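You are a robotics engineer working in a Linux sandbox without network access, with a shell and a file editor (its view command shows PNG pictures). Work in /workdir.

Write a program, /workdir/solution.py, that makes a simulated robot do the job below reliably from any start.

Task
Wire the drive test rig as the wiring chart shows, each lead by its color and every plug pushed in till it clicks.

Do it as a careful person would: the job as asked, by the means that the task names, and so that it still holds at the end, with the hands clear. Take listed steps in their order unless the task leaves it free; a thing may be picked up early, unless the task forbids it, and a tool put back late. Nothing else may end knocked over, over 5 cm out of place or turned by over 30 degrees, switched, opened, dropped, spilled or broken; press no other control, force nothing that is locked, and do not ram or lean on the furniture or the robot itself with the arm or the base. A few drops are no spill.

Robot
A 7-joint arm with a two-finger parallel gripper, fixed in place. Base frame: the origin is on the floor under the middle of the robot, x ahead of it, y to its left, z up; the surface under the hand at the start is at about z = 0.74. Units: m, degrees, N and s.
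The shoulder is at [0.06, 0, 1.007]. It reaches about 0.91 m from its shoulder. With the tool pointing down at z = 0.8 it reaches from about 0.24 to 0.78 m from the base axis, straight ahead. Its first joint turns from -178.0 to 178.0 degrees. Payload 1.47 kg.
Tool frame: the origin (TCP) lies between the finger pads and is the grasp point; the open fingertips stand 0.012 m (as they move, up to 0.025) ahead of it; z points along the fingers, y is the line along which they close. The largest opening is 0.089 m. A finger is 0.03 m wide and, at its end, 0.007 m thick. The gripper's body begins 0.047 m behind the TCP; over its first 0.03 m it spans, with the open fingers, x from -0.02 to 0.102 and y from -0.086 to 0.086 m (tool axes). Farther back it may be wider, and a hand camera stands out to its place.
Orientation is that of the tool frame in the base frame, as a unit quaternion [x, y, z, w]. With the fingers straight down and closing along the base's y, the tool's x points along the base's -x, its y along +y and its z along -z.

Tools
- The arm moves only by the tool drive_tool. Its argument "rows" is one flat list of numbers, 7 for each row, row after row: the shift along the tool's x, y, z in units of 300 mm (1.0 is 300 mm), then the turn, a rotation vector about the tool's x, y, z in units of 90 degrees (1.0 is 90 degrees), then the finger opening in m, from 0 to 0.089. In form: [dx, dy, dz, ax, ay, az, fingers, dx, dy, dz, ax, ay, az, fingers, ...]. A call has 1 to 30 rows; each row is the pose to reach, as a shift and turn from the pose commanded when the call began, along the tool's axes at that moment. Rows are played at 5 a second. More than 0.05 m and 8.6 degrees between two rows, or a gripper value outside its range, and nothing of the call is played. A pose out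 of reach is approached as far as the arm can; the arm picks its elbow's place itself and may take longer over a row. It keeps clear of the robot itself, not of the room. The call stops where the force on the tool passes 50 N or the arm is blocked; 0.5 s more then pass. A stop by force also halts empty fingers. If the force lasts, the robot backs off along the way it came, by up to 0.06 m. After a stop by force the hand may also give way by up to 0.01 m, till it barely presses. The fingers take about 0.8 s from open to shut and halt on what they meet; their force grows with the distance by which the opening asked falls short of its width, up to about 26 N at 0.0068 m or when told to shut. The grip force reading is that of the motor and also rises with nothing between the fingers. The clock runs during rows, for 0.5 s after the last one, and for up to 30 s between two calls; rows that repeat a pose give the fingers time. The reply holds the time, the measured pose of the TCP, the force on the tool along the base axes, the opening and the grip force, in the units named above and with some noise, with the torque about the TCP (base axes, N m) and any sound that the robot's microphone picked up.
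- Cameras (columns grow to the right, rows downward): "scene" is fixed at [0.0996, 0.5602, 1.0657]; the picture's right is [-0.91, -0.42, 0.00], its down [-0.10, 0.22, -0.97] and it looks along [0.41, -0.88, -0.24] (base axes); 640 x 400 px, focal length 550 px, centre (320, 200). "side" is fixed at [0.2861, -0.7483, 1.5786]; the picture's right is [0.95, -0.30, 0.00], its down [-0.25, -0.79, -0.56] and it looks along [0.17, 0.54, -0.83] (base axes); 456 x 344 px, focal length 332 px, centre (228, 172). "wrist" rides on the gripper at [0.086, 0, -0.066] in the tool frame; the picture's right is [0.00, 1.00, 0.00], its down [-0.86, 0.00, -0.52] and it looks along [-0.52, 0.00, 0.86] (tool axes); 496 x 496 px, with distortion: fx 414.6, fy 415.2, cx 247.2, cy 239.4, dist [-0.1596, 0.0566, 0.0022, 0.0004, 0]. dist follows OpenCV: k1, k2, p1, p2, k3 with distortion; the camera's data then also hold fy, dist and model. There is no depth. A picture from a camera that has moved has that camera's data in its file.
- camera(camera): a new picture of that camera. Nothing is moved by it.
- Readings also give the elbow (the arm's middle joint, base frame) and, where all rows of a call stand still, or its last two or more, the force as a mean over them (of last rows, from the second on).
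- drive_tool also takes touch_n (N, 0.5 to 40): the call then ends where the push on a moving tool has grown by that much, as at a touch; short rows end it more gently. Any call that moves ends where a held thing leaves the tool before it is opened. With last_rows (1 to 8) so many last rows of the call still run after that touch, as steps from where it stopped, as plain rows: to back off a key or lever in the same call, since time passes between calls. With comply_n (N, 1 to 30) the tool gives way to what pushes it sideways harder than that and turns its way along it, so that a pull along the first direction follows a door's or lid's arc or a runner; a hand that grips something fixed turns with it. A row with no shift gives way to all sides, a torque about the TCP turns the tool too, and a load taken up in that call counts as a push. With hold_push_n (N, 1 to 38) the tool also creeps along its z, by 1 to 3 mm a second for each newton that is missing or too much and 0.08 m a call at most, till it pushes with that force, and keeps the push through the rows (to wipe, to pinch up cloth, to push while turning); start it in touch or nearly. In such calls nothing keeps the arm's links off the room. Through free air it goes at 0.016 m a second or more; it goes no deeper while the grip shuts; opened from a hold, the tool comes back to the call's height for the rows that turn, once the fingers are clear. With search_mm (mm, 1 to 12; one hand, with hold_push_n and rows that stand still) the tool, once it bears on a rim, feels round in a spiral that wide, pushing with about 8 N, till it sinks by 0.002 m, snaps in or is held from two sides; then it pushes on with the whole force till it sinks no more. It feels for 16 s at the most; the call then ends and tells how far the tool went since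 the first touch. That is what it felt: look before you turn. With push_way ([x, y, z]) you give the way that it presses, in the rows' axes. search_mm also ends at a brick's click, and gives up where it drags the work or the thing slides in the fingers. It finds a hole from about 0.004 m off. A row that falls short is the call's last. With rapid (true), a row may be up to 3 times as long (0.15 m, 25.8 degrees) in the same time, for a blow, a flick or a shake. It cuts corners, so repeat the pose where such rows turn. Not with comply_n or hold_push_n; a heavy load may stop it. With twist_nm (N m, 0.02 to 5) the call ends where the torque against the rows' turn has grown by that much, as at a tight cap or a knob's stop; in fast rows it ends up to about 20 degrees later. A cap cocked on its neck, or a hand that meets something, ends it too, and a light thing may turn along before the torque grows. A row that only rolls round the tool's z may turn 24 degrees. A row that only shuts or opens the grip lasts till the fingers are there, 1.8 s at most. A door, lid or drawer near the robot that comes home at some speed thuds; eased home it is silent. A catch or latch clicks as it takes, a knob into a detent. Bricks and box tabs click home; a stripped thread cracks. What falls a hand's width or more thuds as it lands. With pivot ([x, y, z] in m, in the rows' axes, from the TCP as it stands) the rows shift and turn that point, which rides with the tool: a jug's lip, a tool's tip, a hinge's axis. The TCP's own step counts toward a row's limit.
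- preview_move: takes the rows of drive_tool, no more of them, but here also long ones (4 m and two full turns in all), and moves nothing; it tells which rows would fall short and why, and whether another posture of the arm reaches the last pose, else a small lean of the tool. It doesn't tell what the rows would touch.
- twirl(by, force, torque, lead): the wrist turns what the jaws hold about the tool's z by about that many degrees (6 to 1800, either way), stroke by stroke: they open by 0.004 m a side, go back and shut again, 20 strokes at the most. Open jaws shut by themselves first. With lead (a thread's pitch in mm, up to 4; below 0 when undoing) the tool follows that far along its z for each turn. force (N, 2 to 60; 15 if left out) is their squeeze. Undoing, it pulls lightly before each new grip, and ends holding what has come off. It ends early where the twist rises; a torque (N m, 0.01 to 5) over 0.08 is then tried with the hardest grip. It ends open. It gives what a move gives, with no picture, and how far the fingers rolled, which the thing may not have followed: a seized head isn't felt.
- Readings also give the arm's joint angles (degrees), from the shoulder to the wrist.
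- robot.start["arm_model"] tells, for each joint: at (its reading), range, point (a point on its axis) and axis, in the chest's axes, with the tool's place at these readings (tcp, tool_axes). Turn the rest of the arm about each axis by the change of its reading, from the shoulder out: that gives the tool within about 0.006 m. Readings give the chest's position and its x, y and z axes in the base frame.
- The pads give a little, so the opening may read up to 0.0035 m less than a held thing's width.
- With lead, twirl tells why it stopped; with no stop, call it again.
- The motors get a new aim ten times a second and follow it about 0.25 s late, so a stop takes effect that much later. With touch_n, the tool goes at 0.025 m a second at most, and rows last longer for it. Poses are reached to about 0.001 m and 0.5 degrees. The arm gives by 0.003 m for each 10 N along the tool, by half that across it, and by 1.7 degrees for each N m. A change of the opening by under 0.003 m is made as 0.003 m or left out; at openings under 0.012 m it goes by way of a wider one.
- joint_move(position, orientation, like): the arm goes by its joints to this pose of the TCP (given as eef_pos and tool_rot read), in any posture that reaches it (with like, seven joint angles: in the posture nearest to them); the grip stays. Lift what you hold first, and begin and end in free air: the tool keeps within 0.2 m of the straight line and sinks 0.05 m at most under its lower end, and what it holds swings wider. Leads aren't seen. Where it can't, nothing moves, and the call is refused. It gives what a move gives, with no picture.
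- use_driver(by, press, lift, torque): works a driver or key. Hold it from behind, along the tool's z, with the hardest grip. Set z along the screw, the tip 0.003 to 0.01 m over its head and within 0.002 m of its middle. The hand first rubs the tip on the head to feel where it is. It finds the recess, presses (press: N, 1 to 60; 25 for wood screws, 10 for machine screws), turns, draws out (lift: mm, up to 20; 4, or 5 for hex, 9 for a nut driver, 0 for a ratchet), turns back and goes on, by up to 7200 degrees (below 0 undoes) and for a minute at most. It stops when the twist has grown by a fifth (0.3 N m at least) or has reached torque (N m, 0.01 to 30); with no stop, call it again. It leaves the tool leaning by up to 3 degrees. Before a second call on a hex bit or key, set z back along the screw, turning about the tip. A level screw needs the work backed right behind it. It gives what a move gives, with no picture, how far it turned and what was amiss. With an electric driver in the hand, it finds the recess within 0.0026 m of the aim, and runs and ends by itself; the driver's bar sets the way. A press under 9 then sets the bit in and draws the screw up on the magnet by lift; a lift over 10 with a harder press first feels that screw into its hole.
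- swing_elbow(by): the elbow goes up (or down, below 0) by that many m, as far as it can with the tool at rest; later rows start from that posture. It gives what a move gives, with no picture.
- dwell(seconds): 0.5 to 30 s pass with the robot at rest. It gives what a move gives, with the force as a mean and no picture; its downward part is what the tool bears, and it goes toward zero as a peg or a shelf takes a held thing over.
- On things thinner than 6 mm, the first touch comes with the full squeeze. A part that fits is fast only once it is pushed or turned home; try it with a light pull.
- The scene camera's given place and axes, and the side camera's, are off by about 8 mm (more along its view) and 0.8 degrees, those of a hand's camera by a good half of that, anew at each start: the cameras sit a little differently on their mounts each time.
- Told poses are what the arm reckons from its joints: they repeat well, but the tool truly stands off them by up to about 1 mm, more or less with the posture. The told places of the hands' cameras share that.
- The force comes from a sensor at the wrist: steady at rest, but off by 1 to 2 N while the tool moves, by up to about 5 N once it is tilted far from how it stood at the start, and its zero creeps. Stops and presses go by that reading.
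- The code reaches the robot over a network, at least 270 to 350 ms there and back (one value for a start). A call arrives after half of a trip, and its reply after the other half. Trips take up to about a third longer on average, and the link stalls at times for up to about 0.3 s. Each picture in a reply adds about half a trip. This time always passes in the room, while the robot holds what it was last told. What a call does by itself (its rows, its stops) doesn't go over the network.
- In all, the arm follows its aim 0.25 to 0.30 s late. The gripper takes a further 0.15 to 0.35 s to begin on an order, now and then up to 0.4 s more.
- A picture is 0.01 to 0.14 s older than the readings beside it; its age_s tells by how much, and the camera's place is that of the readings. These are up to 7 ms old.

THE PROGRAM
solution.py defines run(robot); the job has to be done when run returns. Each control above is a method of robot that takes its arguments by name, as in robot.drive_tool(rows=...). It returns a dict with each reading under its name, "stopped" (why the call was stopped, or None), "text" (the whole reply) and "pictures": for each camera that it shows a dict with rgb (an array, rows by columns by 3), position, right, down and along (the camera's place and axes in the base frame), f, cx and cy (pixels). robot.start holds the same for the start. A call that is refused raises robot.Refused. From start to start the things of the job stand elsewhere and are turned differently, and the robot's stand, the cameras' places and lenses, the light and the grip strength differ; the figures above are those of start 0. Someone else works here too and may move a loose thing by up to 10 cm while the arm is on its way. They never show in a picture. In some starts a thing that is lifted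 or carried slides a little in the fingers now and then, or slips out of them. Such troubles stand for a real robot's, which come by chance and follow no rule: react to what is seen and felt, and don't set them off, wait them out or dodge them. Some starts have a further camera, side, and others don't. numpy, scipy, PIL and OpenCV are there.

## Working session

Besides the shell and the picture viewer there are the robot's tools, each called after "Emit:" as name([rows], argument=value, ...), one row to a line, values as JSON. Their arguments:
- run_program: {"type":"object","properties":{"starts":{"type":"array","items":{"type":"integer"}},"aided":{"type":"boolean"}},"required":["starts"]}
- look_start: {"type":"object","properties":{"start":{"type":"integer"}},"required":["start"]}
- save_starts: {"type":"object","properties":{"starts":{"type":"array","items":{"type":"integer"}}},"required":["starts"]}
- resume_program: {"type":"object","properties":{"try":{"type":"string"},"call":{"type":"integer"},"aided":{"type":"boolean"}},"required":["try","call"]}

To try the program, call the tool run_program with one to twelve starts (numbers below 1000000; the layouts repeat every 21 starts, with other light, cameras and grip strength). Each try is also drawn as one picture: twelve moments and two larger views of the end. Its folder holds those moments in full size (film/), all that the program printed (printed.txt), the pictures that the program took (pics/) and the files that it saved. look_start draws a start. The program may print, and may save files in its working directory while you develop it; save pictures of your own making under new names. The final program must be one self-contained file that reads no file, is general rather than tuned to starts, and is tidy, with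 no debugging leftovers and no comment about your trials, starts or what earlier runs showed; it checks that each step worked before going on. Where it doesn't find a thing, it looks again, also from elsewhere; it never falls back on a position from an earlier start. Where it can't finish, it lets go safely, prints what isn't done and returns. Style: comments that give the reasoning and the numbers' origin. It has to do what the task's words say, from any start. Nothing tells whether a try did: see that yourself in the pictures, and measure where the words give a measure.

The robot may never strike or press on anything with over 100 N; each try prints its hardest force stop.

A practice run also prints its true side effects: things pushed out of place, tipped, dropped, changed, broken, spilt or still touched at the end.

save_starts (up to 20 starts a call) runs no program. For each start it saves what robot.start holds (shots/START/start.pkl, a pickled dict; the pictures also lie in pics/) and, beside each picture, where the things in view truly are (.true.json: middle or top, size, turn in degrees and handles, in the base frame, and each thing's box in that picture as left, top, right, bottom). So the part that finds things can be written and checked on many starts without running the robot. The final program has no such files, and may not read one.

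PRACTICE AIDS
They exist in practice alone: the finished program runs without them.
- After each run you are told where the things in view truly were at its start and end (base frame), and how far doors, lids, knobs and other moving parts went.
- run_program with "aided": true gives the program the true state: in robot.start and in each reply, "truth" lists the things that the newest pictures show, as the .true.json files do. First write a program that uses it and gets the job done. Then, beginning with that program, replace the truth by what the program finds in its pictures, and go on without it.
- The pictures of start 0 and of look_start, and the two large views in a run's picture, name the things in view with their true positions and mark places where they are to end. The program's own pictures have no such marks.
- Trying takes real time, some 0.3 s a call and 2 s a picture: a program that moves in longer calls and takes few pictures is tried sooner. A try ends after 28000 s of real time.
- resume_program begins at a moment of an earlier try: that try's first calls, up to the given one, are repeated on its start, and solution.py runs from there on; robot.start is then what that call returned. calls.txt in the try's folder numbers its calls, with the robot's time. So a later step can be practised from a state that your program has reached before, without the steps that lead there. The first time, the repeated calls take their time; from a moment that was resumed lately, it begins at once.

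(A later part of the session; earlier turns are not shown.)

```bash
cd /workdir && cat src/6_leads.py
```

```text
# ---------------------------------------------------------------------------------------------
# Where the cables run
# ---------------------------------------------------------------------------------------------

LINK = 6 * MM       # a cable is kept as points this far apart, from its plug's boot on


def seated_at(socket):
    return Pose(socket_mouth(socket) - [BODY[0] / 2, 0, 0], np.eye(3))


def half_length(colour):
    """From a boot to the lead's middle; the leads are cut to suit the span they bridge."""
    left, right = CHART[colour]
    return (126 + 0.31 * (SOCKETS[right] - SOCKETS[left])) * MM


def sag(height, arc):
    """A cable's height along its length: its stiffness carries it 12 cm before it lies."""
    return CABLE / 2 + (height - CABLE / 2) * np.interp(arc / MM, [0, 20, 45, 95, 125],
                                                        [1, 0.92, 0.7, 0.25, 0])


def in_socket(sights, socket):
    """How clearly a plug of the right colour sits in a socket, from 0 to 1.

    The body's top and the cable's start both have to show, from every side that they are
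    seen from: a module or a plug lying below may pass for them in one picture.
    """
    top, stub = (seated_at(socket)(grid(xs * MM, np.arange(-4, 4.1) * MM, z))
                 for xs, z in [(np.arange(-10, 6, 2), BODY[2] / 2), (np.arange(-38, -20, 2), -MM)])
    return min((sight.view.sample(sight.colours[COLOUR_OF[socket]], part).max(1).mean()
                for sight, part in product(sights, (top, stub))
                if sight.view.sample(sight.unhidden, part).min() > 0.99), default=0.5)


def trace(sights, plug):
    """The plug with the points of its cable up to the lead's middle, and how well they fit.

    Many gently bent paths are grown side by side, and those that keep to the lead's colour
    survive.  Other colours count as neither, so a path runs on under a crossing cable.
    """
    images = [(sight.view, sight.shares[plug.colour] - 0.4 * sight.bench) for sight in sights
              if sight.view.shows(plug.pose.at)]
    bends = np.array([0, 4, -4, 10, -10, 18, -18, 28, -28])
    paths = plug.pose([[[-BODY[0] / 2 - BOOT, 0, 0]]])
    headings, scores = np.array([plug.pose.yaw + 180]), np.zeros(1)
    for arc in np.arange(LINK, half_length(plug.colour), LINK):
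        parents = np.repeat(np.arange(len(paths)), len(bends))
        headings = (headings[:, None] + bends).ravel()
        scores = (scores[:, None] - (bends / 30) ** 2).ravel()
        last = paths[parents, -1]
        ends = last + LINK * np.c_[np.cos(np.radians(headings)), np.sin(np.radians(headings)),
                                   0 * headings]
        ends[:, 2] = sag(plug.pose.at[2], arc)
        probes = np.stack([ends, (ends + last) / 2])
        scores += np.max([np.where(view.shows(probes), view.sample(image, probes), -0.4)
                          for view, image in images], axis=0).mean(0)
        ranked = np.argsort(-scores)
        states = np.c_[ends[ranked, :2] / (1.5 * MM), headings[ranked] / 8].round()
        kept = ranked[np.sort(np.unique(states, axis=0, return_index=True)[1])[:300]]
        paths = np.concatenate([paths[parents[kept]], ends[kept, None]], axis=1)
        headings, scores = headings[kept], scores[kept]
    return replace(plug, cable=paths[0]), scores[0]


def with_cable(sights, plug):
    """The plug with its cable traced.  A loose one's nose is the end that has no cable."""
    flipped = replace(plug, pose=lying_at(plug.pose.at, plug.pose.yaw + 180))
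    return max((trace(sights, end) for end in [plug] + [flipped] * (not plug.socket)),
               key=lambda traced: traced[1])[0]


def strand(socket, middle=None):
    """A plug as it will sit in a socket, its cable curving toward the lead's middle.

    Unless told, the middle is where it comes to lie once both plugs are in.
    """
    colour, pose = COLOUR_OF[socket], seated_at(socket)
    length, boot = half_length(colour), pose([-BODY[0] / 2 - BOOT, 0, 0])
    if middle is None:
        aside = np.mean([socket_mouth(name)[1] for name in CHART[colour]]) - boot[1]
        middle = boot + [-np.sqrt(length ** 2 - aside ** 2), aside, 0]
    chord = (middle - boot) * [1, 1, 0]
    chord *= 0.95 * length / np.linalg.norm(chord)
    controls = [boot, boot - [60 * MM, 0, 0], boot + chord * [1, 0.75, 0], boot + chord]
    t = np.linspace(0, 1, int(length / LINK) + 1)[:, None]
    cable = sum(weight * t ** i * (1 - t) ** (3 - i) * control
                for i, (weight, control) in enumerate(zip((1, 3, 3, 1), controls)))
    cable[:, 2] = sag(SOCKET_Z, t[:, 0] * length)
    return Plug(colour, pose, socket=socket, cable=cable)


# ---------------------------------------------------------------------------------------------
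# Room for the fingers
# ---------------------------------------------------------------------------------------------

AJAR = 0.026        # 4.5 mm to each side of a plug, and clear of one in the next socket
NIP = 0.016         # 6 mm to each side of a cable
BLOCKED = 3.0       # hindrance at which the fingers do not go in
PAD_FRONT = BODY[0] / 2 - 5 * MM        # so that the plug goes home before the pads meet the rig

# Ways to hold a plug: the hand's lean, the fingertips' height over the bench, and a cost for
# the smaller hold.  Leaning keeps the hand off the rig; high tips stay over a lying cable.
HOLD_COSTS = {(0, 2 * MM): 0.0, (0, 5 * MM): 0.1, (10, 2 * MM): 0.1, (10, 5 * MM): 0.25,
              (20, 2 * MM): 0.3, (30, 2 * MM): 1.0}

# Where the fingers may come down before they slide to a plug, in mm along its axes: on it,
# beside it and just high enough to pass over it, or astride its nose or its cable.
SLIDES = np.array([(0, 0, 0)] + [(0, y, 12.5) for y in (12, -12, 24, -24, 36, -36, 48, -48)]
                  + [(x, 0, 0) for x in (15, -15, 30, -30)]) * MM


@dataclass(frozen=True, eq=False)
class Grab:
    """A way for the fingers to a plug or its cable."""
    tool: Pose                  # where they shut
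    opening: float
    slide: np.ndarray           # from there to where they come down
    cost: float
    hold: tuple = None          # of a plug, one of HOLD_COSTS
    drag: np.ndarray = None     # of a cable, once it is pinched

    @property
    def stops(self):
        landing = self.tool.shifted(*self.slide)
        return [landing, landing.shifted(*-self.slide[:2]), self.tool]


def backed(tool, height):
    """The tool drawn back along its fingers until the TCP is at least that high."""
    return tool.shifted(*tool.axes[:, 2] * max(0.0, height - tool.at[2]) / tool.axes[2, 2])


def fingers_at(pose, ahead, lean, clearance):
    """The tool's pose with the pads' front corners `ahead` of a pose, astride its x axis, and
    their rear corners `clearance` over the bench."""
    front, rear = box((-15 * MM, 15 * MM), (0,), (fingertip(BODY[1]),)) @ hand_axes(0, lean).T
    at = pose.at + turn(pose.yaw) @ [ahead - front[0], 0, 0]
    return Pose(np.r_[at[:2], clearance - rear[2]], hand_axes(pose.yaw, lean))


def beside(plug, others, reach):
    """Whether one of the others' cables passes within reach of a plug's body."""
    return any((abs(plug.pose.inverse(other.cable)[:, :2]) < BODY[:2] / 2 + reach).all(1).any()
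               for other in others)


def intrusion(points, opening):
    """How deep points of the tool frame lie in or between the pads, and in the whole hand.

    Each part counts from its lower end upward, as the hand comes in along its fingers.  The
    sizes, in mm, were measured in pictures of the scene camera.
    """
    x, y, z = np.moveaxis(points, -1, 0) / MM
    up, inner = fingertip(opening) / MM - z, opening / MM / 2
    linkage = np.interp(up, [38, 42, 52, 68], [inner + 13, inner + 17, inner + 19, 62])
    # Pads, their linkage, body and camera: middle along x, half depth, half width, lower end.
    depths = [np.minimum(np.minimum(depth - abs(x - middle), width - abs(y)), up - foot) * MM
              for middle, depth, width, foot in [(0, 15.5, inner + 6.5, 0), (0, 8, linkage, 6),
                                                 (2.5, 25, 50, 66), (85, 18, 16, 78)]]
    return depths[0], np.maximum.reduce(depths)


class Clutter:
    """What stands, lies and hangs round a plug."""

    def __init__(self, plug, plugs, reach=0.08):
        ys = plug.pose.at[1] + np.arange(-reach - 0.02, reach + 0.02, 4 * MM)
        front = [(BOARD_EDGE, 12 * MM), (0, SOCKET_Z), (0, 0.06), (0, MODULE_TOP),
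                 (20 * MM, MODULE_TOP + 20 * MM)]
        outline = np.vstack([box(np.linspace(-13, 13, 5), (-8.5, 0, 8.5), (6.5,)),
                             box((-22, -18, 18, 22), (-4, 4), (3,))]) * MM
        firm = [box((x,), ys, (z,)) for x, z in front]
        loose, cables = [np.ones((1, 3))], [np.ones((1, 3))]        # never empty
        leverage, across = [[1]], [[0]]
        for other in plugs:
            if other is plug or not beside(plug, [other], reach):
                continue
            cable = other.cable + [0, 0, CABLE / 2]         # its upper side
            (firm if other.socket else loose).append(other.pose(outline))
            if other.socket:
                # A light push on its first 12 mm is enough to lever a seated plug out.  And
                # wired after the loose plug came to lie here, the cable runs over that.
                firm.append(cable[:3])
                over = (abs(plug.pose.inverse(cable)[:, :2]) < BODY[:2] / 2 + CABLE).all(1)
                cable[over, 2] = np.maximum(cable[over, 2], BODY[2] + CABLE)
            cables.append(cable)
            arcs = np.arange(1, len(cable) + 1) * LINK
            leverage.append(arcs if other.socket else np.ones(len(cable)))
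            across.append(abs(np.gradient(cable[:, 1])) / LINK * bool(other.socket))
        self.firm, self.loose, self.cables = np.vstack(firm), np.vstack(loose), np.vstack(cables)
        self.leverage, self.across = np.concatenate(leverage), np.concatenate(across)

    def hindrance(self, tool, opening, ways, shutting):
        """The cost of each of some ways of the hand: shifts from a pose, by way and stage.

        Firm things must not be touched.  A loose plug may be nudged, but not landed on.  A cable
        may be pushed aside, the farther from a seated plug the better.  But a seated loop is
        taut once pushed 15 mm away from the rig, and a cable that is between the fingers as they
        shut would be carried off.
        """
        firm, cables = tool.inverse(self.firm), tool.inverse(self.cables)
        firm = firm[np.linalg.norm(firm, axis=1) < 0.1 + np.linalg.norm(ways, axis=-1).max()]
        to_go = ways[:, -1:] - ways
        ahead = np.linalg.norm(to_go[..., :2], axis=-1, keepdims=True)
        shifts = (ways @ tool.axes)[:, :, None]
        touch = intrusion(firm - shifts, opening)[1].max((1, 2), initial=-1)
        nudge = intrusion(tool.inverse(self.loose) - shifts, opening)[1].max(2)
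        landing = nudge[np.arange(len(ways)), ways[..., 2].argmin(1)]
        between, depths = intrusion(cables - shifts, opening)
        shoved = depths.clip(0) + ahead * (between > 0)
        stretched = (between > 0) * self.across * -to_go[..., :1]
        costs = (2 * BLOCKED * ramp(touch, -4 * MM, MM) + BLOCKED * ramp(landing, -3 * MM, MM)
                 + 0.5 * ramp(nudge.max(1), -2 * MM, 2 * MM) + 5 * ahead[:, 0, 0]
                 + 2 * (shoved / self.leverage).max((1, 2)) ** 2
                 + BLOCKED * ramp(stretched.max((1, 2)), 0, 15 * MM))
        if shutting:
            caught = np.maximum(between[:, 0], np.where(shoved[:, :-1].any(1), -1, between[:, -1]))
            high = cables[:, 2] < fingertip(opening)
            costs += 2 * (high * ramp(caught, -6 * MM, 3 * MM)).max(1)
        return costs

    def grab(self, tool, opening, height):
        """The least hindered way to a pose, over a thing of that height."""
        slides = SLIDES @ turn(tool.yaw).T
        slides[:, 2] = slides[:, 2].clip(0, height)
        left = np.r_[np.linspace(1, 0, 7), 0][:, None]      # the last stage is the dip
        costs = self.hindrance(tool, opening, slides[:, None] * np.c_[left, left, np.arange(8) < 7],
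                               shutting=True)
        return Grab(tool, opening, slides[costs.argmin()], costs.min())

    def overhangs(self, point):
        """Whether a seated plug is in the way of lifting a point."""
        above = self.firm[(self.firm[:, 2] > 0.03) & (self.firm[:, 0] < BOARD_EDGE)]
        return (np.linalg.norm((above - point)[:, :2], axis=1) < 8 * MM).any()


def plug_grabs(plug, plugs, holds=tuple(HOLD_COSTS)):
    """The ways to take a plug by its sides, the least hindered first."""
    clutter, grabs = Clutter(plug, plugs), []
    trapped = BLOCKED * clutter.overhangs(plug.pose([BODY[0] / 2 + 4 * MM, 0, 0]))
    for hold in holds:
        lean, clearance = hold
        grab = clutter.grab(fingers_at(plug.pose, PAD_FRONT, lean, clearance), AJAR,
                            BODY[2] + 1.5 * MM - clearance)
        grabs.append(replace(grab, cost=grab.cost + HOLD_COSTS[hold] + trapped, hold=hold))
    return sorted(grabs, key=lambda grab: grab.cost)


def hindrance(plug, plugs):
    """How much a plug is hindered, judged by an upright and a leaning hold."""
    return plug_grabs(plug, plugs, [(0, 5 * MM), (20, 2 * MM)])[0].cost


def way_out(plug, others):
    """How far a plug has to be drawn back, lest its front lift another cable."""
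    tip = BODY[0] / 2 + KINDS[plug.colour].nose[0] * MM
    x, y, _ = plug.pose.inverse(np.vstack([other.cable for other in others] + [np.ones(3)])).T
    over = (abs(y) < BODY[1] / 2) & (x > -BODY[0] / 2) & (x < tip + CABLE / 2)
    return tip + CABLE - x[over].min() if over.any() else 0.0


def tug_grabs(plug, plugs, socket):
    """The ways to pinch a plug's cable and drag it back from the rig, the best first.

    They are judged by the room for the fingers, by that for taking the plug afterward, even if
    the springy lead should push it part of the way back, and by its way to the socket.
    """
    others = [other for other in plugs if other is not plug]
    anchors = [end.cable[0] for end in others if end.colour == plug.colour and end.socket]
    drags = box((-0.02, -0.045, -0.07), np.arange(-0.075, 0.08, 0.015), (0,))
    drags = drags[np.linalg.norm(drags, axis=1) > 0.04]     # less would just spring back
    ways = drags[:, None] * np.linspace(0, 1, 10)[:, None] + [0, 0, 2 * MM]

    @cache
    def outlook(x_cm, y_cm):
        shift = np.array([x_cm, y_cm, 0]) * 0.01
        room = np.mean([hindrance(replace(plug, pose=plug.pose.shifted(*shift * share)), others)
                        for share in ([1, 1, 0], [0.5, 0.8, 0])])
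        return (min(room, BLOCKED) + 2 * ramp(np.linalg.norm(shift), 0.04, 0)
                + 5 * np.linalg.norm(plug.pose.at + shift - socket_mouth(socket))
                + 0.3 * (x_cm > -4))        # sideways alone helps least

    clutter, grabs = Clutter(plug, others, reach=0.28), []
    for link, lean in product(range(2, len(plug.cable) - 2, 2), (0, 12, -12)):
        pinch, along = plug.cable[link], plug.cable[link - 2] - plug.cable[link + 2]
        yaw = wrapped(2 * np.degrees(np.arctan2(along[1], along[0]))) / 2   # either way round
        tool = fingers_at(Pose(pinch, turn(yaw)), 15 * MM, lean, MM)
        grab = clutter.grab(tool, NIP, 2 * CABLE)
        if grab.cost >= BLOCKED or tool.at[0] > BOARD_EDGE:
            continue
        # A plug goes along with a pinch within 4 cm.  From 8 cm on it is only drawn after its
        # cable, by as much as that is pulled along its own line.
        drawn = (-drags @ along / np.linalg.norm(along)).clip(0) / LINK
        trailing = plug.cable[np.minimum(drawn.astype(int), link)] - plug.cable[0]
        shifts = trailing + ramp(link * LINK, 0.08, 0.04) * (drags - trailing)
        after = [outlook(*np.rint(shift[:2] / 0.01)) for shift in shifts]
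        # The pinch keeps off the bench's edges and leaves slack in the cable to a seated mate.
        ends, rest = pinch + drags, 2 * half_length(plug.colour) - link * LINK
        strain = sum(ramp(rest - np.linalg.norm(ends - at, axis=1), 0.035, 0.015)
                     for at in anchors) + (ends[:, :2] < np.add(BENCH[:2], 0.04)).any(1)
        costs = (grab.cost + clutter.hindrance(tool, CABLE, ways, shutting=False) + after
                 + 0.02 * link + 0.03 * abs(lean) + BLOCKED * strain)
        note("option", link, lean, grab.cost, [(drags[i][:2] / MM, shifts[i][:2] / MM, costs[i], after[i], strain[i]) for i in np.argsort(costs)[:1]]) if lean == 0 and globals().get("VERBOSE") else None
        grabs += [replace(grab, cost=costs[i], drag=drags[i]) for i in np.argsort(costs)[:3]]
    return sorted(grabs, key=lambda grab: grab.cost)


# ---------------------------------------------------------------------------------------------
# The order of work
# ---------------------------------------------------------------------------------------------

def harm_to_mate(plug, socket, mate):
    """How much a plug's mate is hindered once the plug sits in a socket.

    The cable may come to hang over it, and the stiff lead may push it on toward the rig, by
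    up to 0.4 of the plug's own way.
    """
    hanging, advance = [strand(socket, plug.cable[-1])], seated_at(socket).at[0] - plug.pose.at[0]
    return np.mean([hindrance(replace(mate, pose=mate.pose.shifted(x=share * advance)), hanging)
                    for share in (0, 0.4)])


def harm(colour, plug, plugs):
    """What wiring a lead does to a loose plug of another: it may hang its cable over the plug,
    or drag it along with the part that sweeps over the bench."""
    strands = [strand(socket) for socket in CHART[colour]]
    if not beside(plug, strands + [end for end in plugs if end.colour == colour], 0.12):
        return 0.0
    hung = np.mean([hindrance(replace(plug, pose=plug.pose.shifted(y=y)), strands)
                    for y in (-6 * MM, 0, 6 * MM)]) - hindrance(plug, [])
    swept = np.vstack([end.cable[10:] for end in plugs if end.colour == colour]
                      + [end.cable[end.cable[:, 2] < BODY[2]] for end in strands])
    hull = cv2.convexHull(swept[:, :2].astype(np.float32))
    inside = cv2.pointPolygonTest(hull, tuple(plug.pose.at[:2].tolist()), True)
    gap = min(np.linalg.norm((end.cable - plug.pose.at)[:, :2], axis=1).min() for end in strands)
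    return max(0.0, hung) + 0.3 * ramp(gap, 0.05, 0.02) + ramp(inside, -15 * MM, 5 * MM)


def buried(plug, other, sights):
    """How badly another plug's cable lies on top of this plug or its cable, from 0 to 1.

    Near the plug, the upper cable would be lifted with it; near the middle it just slides off.
    """
    top = plug.pose(box(np.arange(12, -24, -6) * MM, (-5 * MM, 0, 5 * MM), (BODY[2] / 2,)))
    points = np.vstack([top, plug.cable])
    weights = np.r_[np.ones(len(top)), np.linspace(0.6, 0.1, len(plug.cable))]
    gaps = np.linalg.norm(points[:, None, :2] - other.cable[:, :2], axis=-1).min(1)
    upper = np.mean([sight.view.sample(sight.shares[other.colour] - sight.shares[plug.colour],
                                       points[None])[0] for sight in sights
                     if sight.view.shows(plug.pose.at)], axis=0)
    return (weights * (gaps < LINK) * ramp(upper, 0.1, 0.4)).max()


def plan_order(plugs, sights):
    """The order of the unfinished leads in which they get least into each other's way."""
    loose = [plug for plug in plugs if not plug.socket]
    colours = [colour for colour in CHART if any(plug.colour == colour for plug in loose)]
    costs = {pair: 0.0 for pair in permutations(colours, 2)}      # of one going before the other
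    for (first, later), plug in product(costs, loose):
        if plug.colour == later:        # at worst it has to be tugged free
            costs[first, later] += min(harm(first, plug, plugs), 1.4)
        elif plug.colour == first:
            ends = [end for end in plugs if end.colour == later]
            costs[first, later] += (hindrance(plug, ends) - hindrance(plug, [])
                                    + 3 * max(buried(plug, end, sights) for end in ends))
    note("costs", {f"{a[:3]}<{b[:3]}": round(float(c), 1) for (a, b), c in costs.items() if c > 0.15})
    return min(permutations(colours),
               key=lambda order: sum(costs[pair] for pair in combinations(order, 2)))


def free_spot(plug, others):
    """The best place to lay a plug down, a little back from where it is held."""
    spots = [replace(plug, pose=lying_at(at, np.clip(plug.pose.yaw, -45, 45)))
             for at in box(np.minimum(plug.pose.at[0], [-0.06, -0.09]),
                           plug.pose.at[1] + np.arange(-0.04, 0.045, 0.01), (0,))]
    return min(spots, key=lambda spot: hindrance(spot, others) + beside(spot, others, CABLE)
               + 5 * np.linalg.norm(spot.pose.at - plug.pose.at)).pose
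```

```bash
cd /workdir && cat src/1_head.py src/2_view.py src/3_rig.py
```

```text
"""Wire the drive test rig as its wiring chart shows.

The hand camera finds the rig, is calibrated on the sockets, and then finds each plug by its
colour and shape.  A plug is taken from above by its sides, with the camera over its cable,
carried to its socket and pushed in until the latch is heard.  Each step is checked by picture,
opening, force or sound, and a step that failed is tried again from a fresh look.

Lengths are in m and angles in degrees.  The rig frame has its origin on the bench, under the
mouth of the battery's socket; x points into the sockets, y to the left and z up.
"""
from contextlib import suppress
from dataclasses import dataclass, replace
from functools import cache
from itertools import combinations, permutations, product

import cv2
import numpy as np
from numpy.lib.stride_tricks import sliding_window_view
from scipy.optimize import least_squares
from scipy.spatial.transform import Rotation

MM = 0.001

# ---------------------------------------------------------------------------------------------
# The rig and its leads.  Sizes were measured in calibrated pictures of the hand camera.
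# ---------------------------------------------------------------------------------------------

BENCH_Z = 0.74          # given with the task; the calibration refines it
SOCKET_Z = 42.5 * MM    # all sockets lie in one row on the modules' common front
MODULE_TOP = 78 * MM

# Modules: hue (None where black or grey), then from, to and depth in mm along the row.
MODULES = [(None, -34, 35, 100), (0, 50, 174, 70), (None, 189, 313, 80), (272, 328, 377, 50),
           (178, 392, 556, 80), (46, 571, 627, 60), (120, 643, 699, 60)]

# Sockets: mm to the right of the battery's.
SOCKETS = {"BATTERY OUT": 0, "POWER HUB IN": 72, "POWER HUB 1": 112, "POWER HUB 2": 152,
           "CONTROLLER PWR": 211, "CONTROLLER DATA": 251, "CONTROLLER SENS": 291,
           "GYRO OUT": 352.5, "MOTOR DRIVER PWR": 414, "MOTOR DRIVER DATA": 454,
           "MOTOR DRIVER A": 494, "MOTOR DRIVER B": 534, "MOTOR A IN": 599, "MOTOR B IN": 671}

# The wiring chart, row by row.
CHART = {"red": ("BATTERY OUT", "POWER HUB IN"),
         "black": ("POWER HUB 1", "CONTROLLER PWR"),
         "orange": ("POWER HUB 2", "MOTOR DRIVER PWR"),
         "white": ("CONTROLLER SENS", "GYRO OUT"),
         "blue": ("CONTROLLER DATA", "MOTOR DRIVER DATA"),
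         "yellow": ("MOTOR DRIVER A", "MOTOR A IN"),
         "green": ("MOTOR DRIVER B", "MOTOR B IN")}
COLOUR_OF = {socket: colour for colour, ends in CHART.items() for socket in ends}


@dataclass(frozen=True)
class Kind:
    """A kind of connector, in mm: the plug's nose and the bright rim round its socket."""
    nose: tuple             # length, width, height
    rim: tuple              # width, height
    round: bool = False
    metal: bool = True      # else the nose has the lead's colour


BARREL = Kind((10, 5.5, 5.5), (7.15, 7.15), round=True)
MOTOR = Kind((9, 10.7, 6.7), (12.3, 8.3), metal=False)
KINDS = {"red": Kind((9, 14, 8.3), (15.5, 9.9), metal=False), "black": BARREL, "orange": BARREL,
         "white": Kind((9, 12, 4.5), (13.7, 6.2)), "blue": Kind((13, 12, 8), (13.55, 9.7)),
         "yellow": MOTOR, "green": MOTOR}

# Every plug has the same body, with a conical cable boot behind it.
BODY = np.array([26, 17, 13]) * MM
BOOT = 10 * MM
CABLE = 4 * MM


class Trouble(Exception):
    """A step did not work; the message says which."""


def socket_mouth(name):
    return np.array([0, -SOCKETS[name] * MM, SOCKET_Z])


def turn(yaw=0.0, pitch=0.0, roll=0.0):
    """Rotation matrix of a thing whose x heads along yaw and is raised by pitch."""
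    return Rotation.from_euler("ZYX", [yaw, -pitch, roll], degrees=True).as_matrix()


def hand_axes(yaw=0.0, pitch=0.0):
    """The tool's axes: fingers down and leaning forward by pitch, the camera behind them."""
    return turn(yaw, pitch) @ np.diag([-1.0, 1.0, -1.0])


def wrapped(angle):
    return (angle + 180) % 360 - 180


def ramp(value, zero, one):
    return np.clip((value - zero) / (one - zero), 0, 1)


@dataclass(frozen=True)
class Pose:
    """A place and its axes (the columns of a matrix)."""
    at: np.ndarray
    axes: np.ndarray

    def __call__(self, points):
        return np.asarray(points) @ self.axes.T + self.at

    def __matmul__(self, other):
        return Pose(self(other.at), self.axes @ other.axes)

    @property
    def inverse(self):
        return Pose(-self.at @ self.axes, self.axes.T)

    @property
    def yaw(self):
        """Heading, taken from the level y axis, which tool and plug have alike."""
        return np.degrees(np.arctan2(-self.axes[0, 1], self.axes[1, 1]))

    def shifted(self, x=0.0, y=0.0, z=0.0):
        """Moved along the axes of the frame that it is given in."""
        return Pose(self.at + [x, y, z], self.axes)

    def step_to(self, other):
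        """Shift and rotation vector, in this pose's own axes, that lead to the other."""
        step = self.inverse @ other
        return np.r_[step.at, Rotation.from_matrix(step.axes).as_rotvec(degrees=True)]

    def stepped(self, step):
        return self @ Pose(np.asarray(step[:3]),
                           Rotation.from_rotvec(step[3:], degrees=True).as_matrix())


IDENTITY = Pose(np.zeros(3), np.eye(3))


# ---------------------------------------------------------------------------------------------
# Pictures
# ---------------------------------------------------------------------------------------------

class View:
    """A picture with its camera, placed in a frame of choice."""

    def __init__(self, picture, frame=IDENTITY, mount_error=np.zeros(6)):
        self.picture = picture
        self.rgb = np.ascontiguousarray(picture["rgb"][..., :3], np.uint8)
        axes = np.array([picture[key] for key in ("right", "down", "along")], float).T
        told = Pose(np.array(picture["position"], float), Rotation.from_matrix(axes).as_matrix())
        self.pose = frame.inverse @ told.stepped(mount_error)
        self.focal = np.array([picture["f"], picture.get("fy", picture["f"])], float)
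        self.centre = np.array([picture["cx"], picture["cy"]], float)
        self.dist = np.array(picture.get("dist", np.zeros(5)), float)

    def project(self, points):
        """Pixels of points; those behind or far beside the camera land outside the picture."""
        local = self.pose.inverse(points)
        depth = np.maximum(local[..., 2], 1e-4)
        x, y = (np.clip(local[..., i] / depth, -1.5, 1.5) for i in (0, 1))
        k1, k2, p1, p2, k3 = self.dist
        r2 = x * x + y * y
        gain = 1 + r2 * (k1 + r2 * (k2 + r2 * k3))
        bent = np.stack([x * gain + 2 * p1 * x * y + p2 * (r2 + 2 * x * x),
                         y * gain + p1 * (r2 + 2 * y * y) + 2 * p2 * x * y], -1)
        return bent * self.focal + self.centre

    def rays(self):
        """Each pixel's line of sight."""
        rows, columns = self.rgb.shape[:2]
        bent = (np.dstack(np.meshgrid(np.arange(columns), np.arange(rows))) - self.centre) / self.focal
        straight = bent
        for _ in range(4):
            r2 = (straight ** 2).sum(-1, keepdims=True)
            straight = bent / (1 + r2 * (self.dist[0] + r2 * self.dist[1]))
        return np.dstack([straight, np.ones((rows, columns))]) @ self.pose.axes.T

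    def shows(self, points, margin=0):
        pixels = self.project(points)
        size = np.array(self.rgb.shape[1::-1])
        return ((pixels >= margin) & (pixels <= size - 1 - margin)).all(-1)

    def sample(self, image, points):
        """The image's values at a 2-D array of points, zero outside of it."""
        return sample(image, self.project(points))


def sample(image, pixels):
    pixels = pixels.astype(np.float32)
    return cv2.remap(image, pixels[..., 0], pixels[..., 1], cv2.INTER_LINEAR)


def grid(xs, ys, z):
    """Points of a level plane, x along the rows' index and y along the columns'."""
    return np.stack(np.broadcast_arrays(xs[:, None], ys[None, :], z), -1)


# ---------------------------------------------------------------------------------------------
# Finding the rig
# ---------------------------------------------------------------------------------------------

def locate_rig(pictures):
    """The rig's frame to a centimetre or two, from the row of coloured modules, or None.

    Each picture is laid onto the level of the modules' tops and of their fronts, and the
    row is slid and turned over these maps to where most of it meets its own hue.
    """
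    cell, border = 8 * MM, 100
    xs = np.arange(-border, border + 125) * cell            # origins 0 to 1 m ahead
    ys = np.arange(-border - 100, border + 100) * cell      # and 0.8 m to either side
    coloured = [module for module in MODULES if module[0] is not None]
    levels = [MODULE_TOP, 20 * MM]
    maps = np.zeros((len(coloured), len(levels), len(xs), len(ys)), np.float32)
    for picture in pictures:
        view = View(picture)
        hue, saturation, value = cv2.split(
            cv2.cvtColor(view.rgb.astype(np.float32), cv2.COLOR_RGB2HSV))
        vivid = ramp(saturation, 0.35, 0.55) * (value > 25)
        weight = 1.0 if "dist" in picture else 0.4      # the hand camera is nearer and truer
        for j, height in enumerate(levels):
            pixels = view.project(grid(xs, ys, BENCH_Z + height))
            for i, module in enumerate(coloured):
                match = vivid * ramp(abs(wrapped(hue - module[0])), 22, 12)
                maps[i, j] += weight * sample(match.astype(np.float32), pixels)

    best = (0.0, None, None)
    for yaw in np.arange(-80, 80, 1.0):
        found = np.zeros((len(coloured), 125, 200), np.float32)
        for i, (_, left, right, depth) in enumerate(coloured):
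            # Level, mm behind the front and weight: the hue has to reach to the top's far
            # end and to the front's foot, and to stop there.
            spots = [(0, 8, 1), (0, depth - 8, 1), (1, 0, 1), (0, depth + 12, -1), (1, -16, -1)]
            for (j, x, weight), y in product(spots, -np.linspace(left + 5, right - 5, 5)):
                row, column, _ = np.rint(turn(yaw) @ [x, y, 0] * MM / cell + border).astype(int)
                found[i] += weight / 15 * maps[i, j, row:row + 125, column:column + 200]
        score = np.sqrt(found.clip(0)).sum(0)       # the root favours places where all fit
        row, column = np.unravel_index(score.argmax(), score.shape)
        if score[row, column] > best[0]:
            origin = np.array([xs[border + row], ys[border + column], BENCH_Z])
            best = (score[row, column], Pose(origin, turn(yaw)), found[:, row, column])
    return best[1] if best[1] is not None and (best[2] > 0.15).sum() >= 4 else None


def find_socket(view, name, reach):
    """Where a free socket shows on the rig's front, within reach of its place, or None.

    A socket is a dark hole with a thin bright rim.  The front is redrawn flat on, where the
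    rim has its true size and can be matched with a drawing of it.
    """
    kind, cell = KINDS[COLOUR_OF[name]], 0.25
    half = np.array(kind.rim) / 2

    def mesh(margin):
        wide, high = np.ceil((half + margin) / cell)
        return np.meshgrid(np.arange(-wide, wide + 1) * cell, np.arange(-high, high + 1) * cell)

    y, z = mesh(1.5)
    outside = np.hypot(y, z) - half[0] if kind.round else np.maximum(abs(y) - half[0],
                                                                     abs(z) - half[1])
    front = 0.1 if name == "BATTERY OUT" else 0.6       # how bright the module is beside the rim
    drawing = np.exp(-outside ** 2 / 0.3) * (1 - front / 2) + front * ramp(outside, -0.5, 0.5)
    y, z = mesh(1.5 + reach / MM)
    patch = view.sample(view.rgb, socket_mouth(name) + np.stack([0 * y, y, z], -1) * MM)
    lightness = patch.min(-1).astype(np.float32) + patch.max(-1)
    score = cv2.matchTemplate(lightness, drawing.astype(np.float32), cv2.TM_CCOEFF_NORMED)
    row, column = np.unravel_index(score.argmax(), score.shape)
    if score[row, column] < 0.62 or not (0 < row < len(score) - 1
                                         and 0 < column < score.shape[1] - 1):
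        return None

    def summit(line, i):
        before, top, after = line[i - 1:i + 2]
        return i + (before - after) / (2 * (before - 2 * top + after) - 1e-9) - len(line) // 2

    offset = np.array([0, summit(score[row], column), summit(score[:, column], row)])
    return socket_mouth(name) + offset * cell * MM


def calibrate(pictures, rig, mount_error, reaches, centred=()):
    """Fit the rig's frame and the hand camera's mounting error to the sockets in pictures.

    Seen with the hand turned and leaning in different ways, the two can be told apart, though
    poorly sideways.  That is settled by plugs held in the middle of the fingers: `centred`
    lists a picture, such a plug's place in the base frame and the column where it showed.
    Each round looks for the sockets within a shorter reach of where the last one put them.
    Returns both, and for each picture the number of sockets that agree with the fit.
    """
    spread = np.r_[[5 * MM] * 3, [0.5] * 3]     # of the mounting error, as given with the task
    agreeing = np.zeros(len(pictures), int)
    for reach in reaches:
        sightings = []
        for picture in pictures:
            view = View(picture, rig, mount_error)
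            places = {name: find_socket(view, name, reach) for name in SOCKETS
                      if view.shows(socket_mouth(name), margin=30)
                      and np.linalg.norm(socket_mouth(name) - view.pose.at) < 0.3}
            names = [name for name in places if places[name] is not None]
            sightings.append((np.reshape([socket_mouth(name) for name in names], (-1, 3)),
                              view.project(np.reshape([places[name] for name in names], (-1, 3)))))
        if sum(len(mouths) for mouths, _ in sightings) < 3:
            break

        def unpack(x, rig=rig):
            return rig.stepped([*x[:3], 0, 0, x[3]]), x[4:]

        def misses(x):
            return [View(picture, *unpack(x)).project(mouths) - pixels
                    for picture, (mouths, pixels) in zip(pictures, sightings)]

        def residuals(x):
            # A rim's middle is measured to 0.3 px, but the arm's own error shifts all of a
            # picture's rims alike by about 1 px.  A held plug's middle is measured to 0.5 px.
            rims = [np.vstack([(miss - miss.mean(0)) / 0.3, miss.mean(0)])
                    for miss in misses(x) if len(miss)]
            columns = [View(picture, IDENTITY, x[4:]).project(point)[0] - column
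                       for picture, point, column in centred]
            return np.r_[np.vstack(rims).ravel(), np.divide(columns, 0.5), x[4:] / spread,
                         (rig.at[2] + x[2] - BENCH_Z) / (0.5 * MM)]

        fit = least_squares(residuals, np.r_[np.zeros(4), mount_error], loss="soft_l1",
                            x_scale=np.r_[[5 * MM] * 3, 1, spread])
        agreeing = np.array([(np.linalg.norm(miss, axis=1) < 2).sum() for miss in misses(fit.x)])
        rig, mount_error = unpack(fit.x)
    return rig, mount_error, agreeing
```

```bash
cd /workdir && cat src/4_plugs.py src/5_arm.py
```

```text
# ---------------------------------------------------------------------------------------------
# Finding plugs
# ---------------------------------------------------------------------------------------------

# Hue and how far it may stray, once the picture is balanced on the grey bench.
HUES = {"red": (1, 13), "orange": (27, 13), "yellow": (54, 14), "green": (122, 30),
        "blue": (220, 22)}
BOARD_EDGE = -5 * MM        # the modules' board stands out before their front
BENCH = (-0.33, -0.775, 0.19)       # its near and right edges, and where other things begin
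SHOWING = 0.7               # least share of a plug that stands for the whole


def box(xs, ys, zs):
    return np.array([[x, y, z] for x in xs for y in ys for z in zs], float)


def fingertip(opening):
    """How far the fingertips stand ahead of the TCP; they swing on an arc as they shut."""
    return np.interp(opening, [0, 0.017, 0.03, 0.05, 0.089], [24.3, 25.3, 24.9, 23.1, 12.3]) * MM


def finger_shapes(opening):
    """Convex parts of both fingers, as points in the tool frame."""
    inner, tip = opening / 2 / MM, fingertip(opening) / MM
    pad = box((-15, 15), (inner, inner + 7), (tip, tip - 50))
    knuckle = box((-15, 15), (inner, inner + 14), (tip - 17, tip - 50))
    link = np.vstack([box((-15, 15), (inner + 2, inner + 24), (tip - 40,)),
                      box((-20, 20), (15, 75), (-50,))])
    return [part * [MM, side * MM, MM] for part in (pad, knuckle, link) for side in (1, -1)]


class Sight:
    """A view of the bench, sorted pixel by pixel into the leads' colours and bare bench.

    What is neither (the rig, the fingers, other things) speaks neither for a plug nor against.
    """

    def __init__(self, view, tool, opening):
        self.view = view
        rgb = cv2.GaussianBlur(view.rgb.astype(np.float32), (0, 0), 0.7)
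        self.logarithm = np.log(rgb + 25)       # edges count alike in light and in shade
        fingers = np.zeros(rgb.shape[:2], np.uint8)
        for part in finger_shapes(opening):
            outline = cv2.convexHull(view.project(tool(part)).astype(np.float32))
            cv2.fillConvexPoly(fingers, np.rint(outline).astype(np.int32), 1)
        self.unhidden = 1 - cv2.dilate(fingers, np.ones((5, 5))).astype(np.float32)
        rays = view.rays()
        landing = view.pose.at[0] + rays[..., 0] * view.pose.at[2] / np.maximum(-rays[..., 2], 1e-3)
        self.usable = usable = self.unhidden * (landing < BOARD_EDGE)

        _, saturation, value = cv2.split(cv2.cvtColor(rgb, cv2.COLOR_RGB2HSV))
        grey = (usable > 0) & (saturation < 0.3) & (value > 40)
        cast = np.median(rgb[grey], axis=0) if grey.any() else np.full(3, 128, np.float32)
        rgb *= cast.mean() / cast
        hue, saturation, value = cv2.split(cv2.cvtColor(rgb, cv2.COLOR_RGB2HSV))
        window = 0.07 / view.pose.at[2] * view.focal[0]     # 7 cm: a plug is the lesser part
        lightness = value / local_median(np.where(grey, value, np.nan), window, cast.mean())
        vivid = ramp(saturation, 0.2, 0.6) * ramp(lightness, 0.3, 0.5)
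        shares = {colour: vivid * ramp(abs(wrapped(hue - middle)), stray + 3, stray - 3)
                  for colour, (middle, stray) in HUES.items()}
        shares["white"] = ramp(lightness, 1.05, 1.35) * ramp(saturation, 0.3, 0.15)
        shares["black"] = ramp(lightness, 0.65, 0.35) * (1 - vivid)
        self.colours = shares       # these take in the rig, too
        self.shares = {colour: share * usable for colour, share in shares.items()}
        self.bench = np.clip(1 - vivid - shares["white"] - shares["black"], 0, 1) * usable


def local_median(image, window, default):
    """Median of the finite values in a window round each pixel, taken from 15 x 15 of them."""
    step = max(1, int(window / 15))
    thinned = image[::step, ::step]
    windows = sliding_window_view(np.pad(thinned, 7, constant_values=np.nan), (15, 15))
    ranked = np.sort(windows.reshape(*thinned.shape, -1))
    count = np.isfinite(ranked).sum(-1)
    median = np.take_along_axis(ranked, count[..., None] // 2, -1)[..., 0]
    median[count < 10] = default
    return cv2.resize(median, image.shape[::-1], interpolation=cv2.INTER_LINEAR)


@dataclass(frozen=True, eq=False)
class Plug:
    colour: str
    pose: Pose                  # of the body's middle, x toward the nose
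    match: float = 0.0          # 1 where the picture shows just its outline
    socket: str = None          # where it is seated
    cable: np.ndarray = None    # points from the boot to the lead's middle

    def shapes(self):
        """Points of its convex parts: body, boot, nose and the first bit of cable."""
        kind, front = KINDS[self.colour], BODY[0] / 2
        angles = np.radians(np.arange(0, 360, 30))

        def rod(*rings):
            return np.vstack([np.c_[0 * angles + x, np.cos(angles) * width / 2,
                                    np.sin(angles) * width / 2] for x, width in rings])

        length, width, height = np.array(kind.nose) * MM
        nose = (rod((front, width), (front + length, width)) if kind.round else
                box((front, front + length), (width / 2, -width / 2), (height / 2, -height / 2)))
        end = -front - BOOT
        return [self.pose(points) for points in (
            box(*np.outer(BODY / 2 - 0.3 * MM, [1, -1])), rod((-front, 8.4 * MM), (end, 6 * MM)),
            nose, rod((end, CABLE), (end - 12 * MM, CABLE)))]

    def distances(self, eye, points):
        """For each part, how far points of a level plane lie outside its outline from the eye."""
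        distances = []
        for shape in self.shapes():
            rays = shape - eye
            cast = rays[:, :2] * ((points[0, 0, 2] - eye[2]) / rays[:, 2:]) + eye[:2]
            hull = cast[cv2.convexHull(cast.astype(np.float32), returnPoints=False)[:, 0]]
            edges = np.roll(hull, -1, axis=0) - hull
            normals = edges[:, ::-1] * [1, -1] / np.linalg.norm(edges, axis=1, keepdims=True)
            beyond = normals @ points[..., :2].reshape(-1, 2).T - (hull * normals).sum(1)[:, None]
            distances.append(beyond.max(0).reshape(points.shape[:2]))
        return distances

    def template(self, eye, points):
        """+1 where it shows its colour, -1 in a ring round it and 0 where either may be."""
        body, boot, nose, cable = self.distances(eye, points)
        solid = np.minimum(body, boot)
        if not KINDS[self.colour].metal:
            solid = np.minimum(solid, nose)
        ring = (solid > MM) & (solid < 6 * MM) & (nose > MM) & (cable > 3 * MM)
        template = np.where((solid < 0) | (cable < 0), 1, -1 * ring).astype(np.float32)
        return template / abs(template).sum()

    def edges(self, eye):
        """Points, a millimetre apart, and directions of the edges that show from the eye."""
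        kind, eye = KINDS[self.colour], self.pose.inverse(eye)
        half, nose = BODY / 2 - 0.4 * MM, np.array(kind.nose) * MM / 2      # rounded edges
        lines = []
        for middle, size in [(np.zeros(3), half)] + [([BODY[0] / 2 + nose[0], 0, 0], nose)] * (
                not kind.round):
            for axis in range(3):
                for corner in box(*[(0,) if i == axis else (1, -1) for i in range(3)]):
                    if ((eye - middle) * corner > size).any():      # a face of it is turned to us
                        lines.append((middle + corner * size, np.eye(3)[axis] * (size[axis] - MM)))
        aside = np.cross(eye, [1, 0, 0]) / np.linalg.norm(eye[1:])
        for side in (aside, -aside):        # the boot's two flanks
            lines.append((side * 3.5 * MM - [BODY[0] / 2 + 0.6 * BOOT, 0, 0],
                          side * 0.45 * MM + [3.8 * MM, 0, 0]))
        points, directions = [], []
        for middle, reach in lines:
            count = int(2 * np.linalg.norm(reach) / MM) + 1
            points += [middle + share * reach for share in np.linspace(-1, 1, count)]
            directions += [reach / np.linalg.norm(reach)] * count
        points, directions = np.array(points), np.array(directions)
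        # The body hides a point if the way from it to the eye runs through the body.
        crossings = (np.array([-1, 1])[:, None, None] * (half - 0.3 * MM) - points) / (eye - points)
        hidden = np.maximum(crossings.min(0).max(-1), 0) < crossings.max(0).min(-1)
        return points[~hidden], directions[~hidden]


def lying_at(xy, yaw):
    return Pose(np.array([*xy[:2], BODY[2] / 2]), turn(yaw))


def match_plug(sight, colour, point, yaws=range(-180, 180, 10)):
    """The best of some headings, and of the places within 12 mm of a point, for a lying plug.

    Right at the rig's foot a plug is judged by the part of it that shows against the bench.
    """
    cell, reach = 1.2 * MM, 10
    steps = np.arange(-32 - reach, 33 + reach) * cell
    points = grid(point[0] + steps, point[1] + steps, BODY[2] / 2)
    evidence = sight.view.sample(sight.shares[colour] - sight.bench, points)
    usable = sight.view.sample(sight.usable, points)
    best = Plug(colour, lying_at(point, 0))
    for yaw in yaws:
        template = Plug(colour, lying_at(point, yaw)).template(
            sight.view.pose.at, points[reach:-reach, reach:-reach])
        showing = cv2.matchTemplate(usable, abs(template), cv2.TM_CCORR)
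        scores = cv2.matchTemplate(evidence, template, cv2.TM_CCORR) / np.maximum(showing, SHOWING)
        if scores.max() > best.match:
            shift = np.array(np.unravel_index(scores.argmax(), scores.shape)) - reach
            best = Plug(colour, lying_at(point[:2] + shift * cell, yaw), scores.max())
    return best


def fit_plug(sights, plug, spread, held=False):
    """Move a plug's pose until its edges lie on those in the pictures; returns how well, too.

    `spread` is how far it may well be off, along and about its own axes.  The contrast across
    each edge point is tabled once; then clouds of poses, ever narrower, are scored on the table.
    """
    spread, random = np.asarray(spread, float), np.random.default_rng(0)
    offsets = np.arange(-40, 40.1, 0.25)        # px across an edge
    mean = np.zeros(6)
    for narrowing in (1.0, 0.3):
        here = Plug(plug.colour, plug.pose.stepped(mean * spread))
        tables, slopes = [], []
        for sight in sights:
            project = sight.view.project
            points, directions = here.edges(sight.view.pose.at)
            pixels = project(here.pose(points))
            along = project(here.pose(points + directions * MM)) - pixels
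            across = along[:, ::-1] * [1, -1] / np.linalg.norm(along, axis=1, keepdims=True)
            ladder = pixels[:, None] + across[:, None] * offsets[:, None]
            contrast = np.linalg.norm(sample(sight.logarithm, ladder + across[:, None])
                                      - sample(sight.logarithm, ladder - across[:, None]), axis=-1)
            seen = sample(np.ones_like(sight.unhidden) if held else sight.unhidden, ladder)
            tables.append(np.where(seen > 0.99, contrast / (contrast + 0.4), 0.2))
            slopes.append(np.stack([
                ((project(plug.pose.stepped((mean + 0.1 * unit) * spread)(points)) - pixels)
                 * across).sum(-1) / 0.1 for unit in np.eye(6)]))
        table, slope = np.vstack(tables), np.hstack(slopes)
        centre, cover = mean, np.eye(6) * narrowing ** 2
        for _ in range(7):
            cloud = random.multivariate_normal(centre, cover, 1200)
            rungs = np.rint((cloud - mean) @ slope / 0.25).astype(int) + len(offsets) // 2
            fits = table[np.arange(len(table)), np.clip(rungs, 0, len(offsets) - 1)].mean(1)
            best = cloud[np.argsort(0.006 * (cloud ** 2).sum(1) - fits)[:50]]
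            centre, cover = best.mean(0), 1.5 * np.cov(best.T)
        mean = centre
    return replace(plug, pose=plug.pose.stepped(mean * spread)), fits.max()


def find_plugs(sight, colour):
    """The plugs of a colour that lie on the bench in a sight, the best matched first."""
    cell = 1.5 * MM
    points = grid(np.arange(BENCH[0], 0, cell), np.arange(*BENCH[1:], cell), BODY[2] / 2)
    # A cable fills a third of a 13 mm square, a plug's body all of it.
    fill, usable = (cv2.blur(sight.view.sample(image, points), (9, 9))
                    for image in (sight.shares[colour], sight.usable))
    fill *= (abs(points - sight.view.pose.at)[..., 1] < 0.3) / np.maximum(usable, SHOWING)
    plugs = []
    for _ in range(5):
        if fill.max() < 0.6:
            break
        blob = points[np.unravel_index(cv2.blur(fill, (7, 7)).argmax(), fill.shape)]
        plug = match_plug(sight, colour, blob)
        fill[np.linalg.norm(points - blob, axis=-1) < 12 * MM] = 0
        fill[np.minimum.reduce(plug.distances(sight.view.pose.at, points)) < 3 * MM] = 0
        if plug.match > 0.4:
            plugs.append(plug)
    return sorted(plugs, key=lambda plug: -plug.match)


# ---------------------------------------------------------------------------------------------
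# The arm
# ---------------------------------------------------------------------------------------------

OPEN = 0.089


class Kinematics:
    """The arm's model, to tell beforehand what it reaches and in which posture.

    With the camera behind the fingers the last joint stands near +-180 degrees, across the
    gap in its range.  So the wrist has two windings (+1 and -1, that joint's sign).  One
    serves the bench's right and one its left; between them the elbow has to swing out.
    """

    def __init__(self, start):
        model = start["arm_model"]
        chest = Pose(np.array(start["chest position"]), np.array(start["chest axes"]).T)
        self.readings = np.array(model["at"], float)
        self.points = chest(model["point"])
        self.axes = np.array(model["axis"]) @ chest.axes.T
        self.tool = chest @ Pose(np.array(model["tcp"]), np.array(model["tool_axes"]).T)
        self.shoulder = self.points[1]
        self.limits = np.array(model["range"], float) + [4, -4]
        self.limits[3, 0] = 45      # the elbow is straight at 23 degrees: 12 mm of reach spare

    def forward(self, joints):
        """The tool's pose, and each joint's point and axis."""
        chain, points, axes = IDENTITY, [], []
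        for point, axis, angle in zip(self.points, self.axes, np.radians(joints - self.readings)):
            points.append(chain(point))
            axes.append(chain.axes @ axis)
            rotation = cv2.Rodrigues(axis * angle)[0]
            chain = chain @ Pose(point - rotation @ point, rotation)
        return chain @ self.tool, np.array(points), np.array(axes)

    def azimuth(self, point):
        return np.degrees(np.arctan2(point[1] - self.shoulder[1], point[0] - self.shoulder[0]))

    def posture(self, pose, winding):
        """Joint angles for a pose and the elbow's swing out of the upright, inf if none."""
        limits = self.limits.copy()
        limits[6, 0 if winding > 0 else 1] = 0
        ease = 0.004 * np.eye(7)[[2, 4]]        # a slight liking for unrolled arm links

        def residuals(joints):
            tool = self.forward(joints)[0]
            twist = Rotation.from_matrix(tool.axes @ pose.axes.T).as_rotvec(degrees=True)
            return np.r_[(tool.at - pose.at) / MM, 3 * twist, ease @ joints]

        def jacobian(joints):
            tool, points, axes = self.forward(joints)
            return np.vstack([np.radians(np.cross(axes, tool.at - points).T) / MM,
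                              3 * axes.T, ease])

        azimuth = self.azimuth(pose.at)
        roll = 180 * winding + wrapped(azimuth - pose.yaw)
        seed = np.clip([azimuth, 15, 20 * winding, 110, 0, 55, roll], *(limits + [1, -1]).T)
        fit = least_squares(residuals, seed, jacobian, bounds=limits.T, max_nfev=60, xtol=1e-4)
        if np.abs(fit.fun[:6]).max() > 1:
            return fit.x, np.inf
        points = self.forward(fit.x)[1] - self.shoulder
        level, bent = np.cross(points[4], [0, 0, 1]), np.cross(points[4], points[3])
        cosine = level @ bent / np.linalg.norm(level) / np.linalg.norm(bent)
        return fit.x, np.degrees(np.arccos(np.clip(cosine, -1, 1)))


class Arm:
    """Moves the tool through poses given in `frame` and takes the hand camera's pictures."""

    def __init__(self, robot):
        self.robot = robot
        self.kinematics = Kinematics(robot.start)
        self.frame = IDENTITY
        self.mount_error = np.zeros(6)
        self.reply = robot.start
        self.opening = min(OPEN, self.reply["finger_gap"])
        self._aim = self._measured()        # the commanded pose, in the base frame

    def _measured(self):
        return Pose(np.array(self.reply["eef_pos"], float),
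                    Rotation.from_quat(self.reply["tool_rot"]).as_matrix())

    @property
    def pose(self):
        return self.frame.inverse @ self._measured()

    @property
    def aim(self):
        return self.frame.inverse @ self._aim

    @property
    def gap(self):
        return self.reply["finger_gap"]

    @property
    def force(self):
        return np.array(self.reply.get("mean force", self.reply["ft_force"])) @ self.frame.axes

    @property
    def winding(self):
        return 1 if self.reply["joint angles"][6] > 0 else -1

    def bearing(self, point):
        """The heading from the shoulder to a point."""
        return self.kinematics.azimuth(self.frame(point)) - self.frame.yaw

    @property
    def at_ease(self):
        """Move by move the elbow drifts aside, where the arm is less true and meets its limits."""
        return abs(self.reply["joint angles"][2]) < 75

    def heard(self, word):
        return word in str(self.reply.get("heard"))

    def picture(self):
        return self.robot.camera(camera="wrist")["pictures"]["wrist"]

    def view(self):
        return View(self.picture(), self.frame, self.mount_error)

    def sight(self):
        return Sight(self.view(), self.pose, self.gap)

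    def _path(self, stops, step, angle):
        """Poses in the base frame from the aim through the stops, clear of the arm's foot."""
        shoulder, poses = self.kinematics.shoulder, [self._aim]
        for stop in stops:
            start, end = poses[-1], self.frame @ stop
            shift = start.step_to(end)
            count = int(max(1, np.ceil(np.linalg.norm(shift[:3]) / step),
                            np.ceil(np.linalg.norm(shift[3:]) / angle)))
            nearest = min(0.3, *(np.linalg.norm((pose.at - shoulder)[:2]) for pose in (start, end)))
            for share in np.arange(1, count + 1) / count:
                pose = start.stepped(shift * share)
                outward = (pose.at - shoulder)[:2]
                poses.append(pose.shifted(*outward * max(0, nearest / np.linalg.norm(outward) - 1)))
        return poses[1:]

    def _rows(self, poses):
        units = np.array([0.3] * 3 + [90.0] * 3)
        return [float(number) for pose in poses
                for number in (*self._aim.step_to(pose) / units, self.opening)]

    def move(self, *stops, step=0.035, opening=None, rest=0, **options):
        """Go straight from stop to stop, by `step` a row, and stay `rest` rows at the last.

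        Returns whether the tool got there, rather than being stopped or falling short.
        """
        if opening is not None:
            self.opening = opening
        poses = self._path(stops, step, angle=7)
        poses += poses[-1:] * rest
        for first in range(0, len(poses), 30):
            part = poses[first:first + 30]
            self.reply = self.robot.drive_tool(rows=self._rows(part), **options)
            if self.reply["stopped"] or "out of reach" in self.reply["text"]:
                self._aim = self._measured()
                return False
            self._aim = part[-1]
        return True

    def go(self, *stops, **options):
        """A move through free air, which has to get there."""
        if not self.move(*stops, **options):
            raise Trouble(f"the hand did not get there ({self.reply['stopped'] or 'out of reach'})")
        # Rows count from the commanded pose, which is never told.  The measured one scatters
        # round it by 0.3 mm, so a share of a small difference keeps the two in step.
        lag = self._aim.step_to(self._measured())
        self._aim = self._aim.stepped(lag * (1 if np.linalg.norm(lag[:3]) > 1.2 * MM else 0.3))

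    def grip(self, opening):
        """Set the opening; such a row lasts until the fingers are there."""
        self.move(self.aim, opening=opening)

    def feel(self, search_mm):
        """Feel for a hole along the frame's x; a harder push would tilt the yielding hand."""
        self.reply = self.robot.drive_tool(
            rows=self._rows([self._aim] * 10), hold_push_n=10, search_mm=search_mm,
            push_way=self.aim.axes[0].tolist())
        self._aim = self._measured()

    def swing_for(self, poses, winding):
        """The widest swing of the elbow that these poses need, inf if one is out of reach."""
        widest = 0.0
        for pose in poses:
            widest = max(widest, self.kinematics.posture(self.frame @ pose, winding)[1])
            if widest == np.inf:
                break
        return widest

    def can_follow(self, stops):
        """Whether the arm, from its present posture, would get through these stops."""
        rows = self._rows(self._path(stops, step=0.15, angle=45))
        return "would fall short" not in self.robot.preview_move(rows=rows)["text"]

    def rewind(self, pose, joints):
        """Go to a pose by the joints, in the posture nearest to these, if the arm can."""
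        target = self.frame @ pose
        with suppress(self.robot.Refused):      # then nothing has moved
            self.reply = self.robot.joint_move(
                position=target.at.tolist(), like=joints.tolist(),
                orientation=Rotation.from_matrix(target.axes).as_quat().tolist())
            self._aim = self._measured()
```

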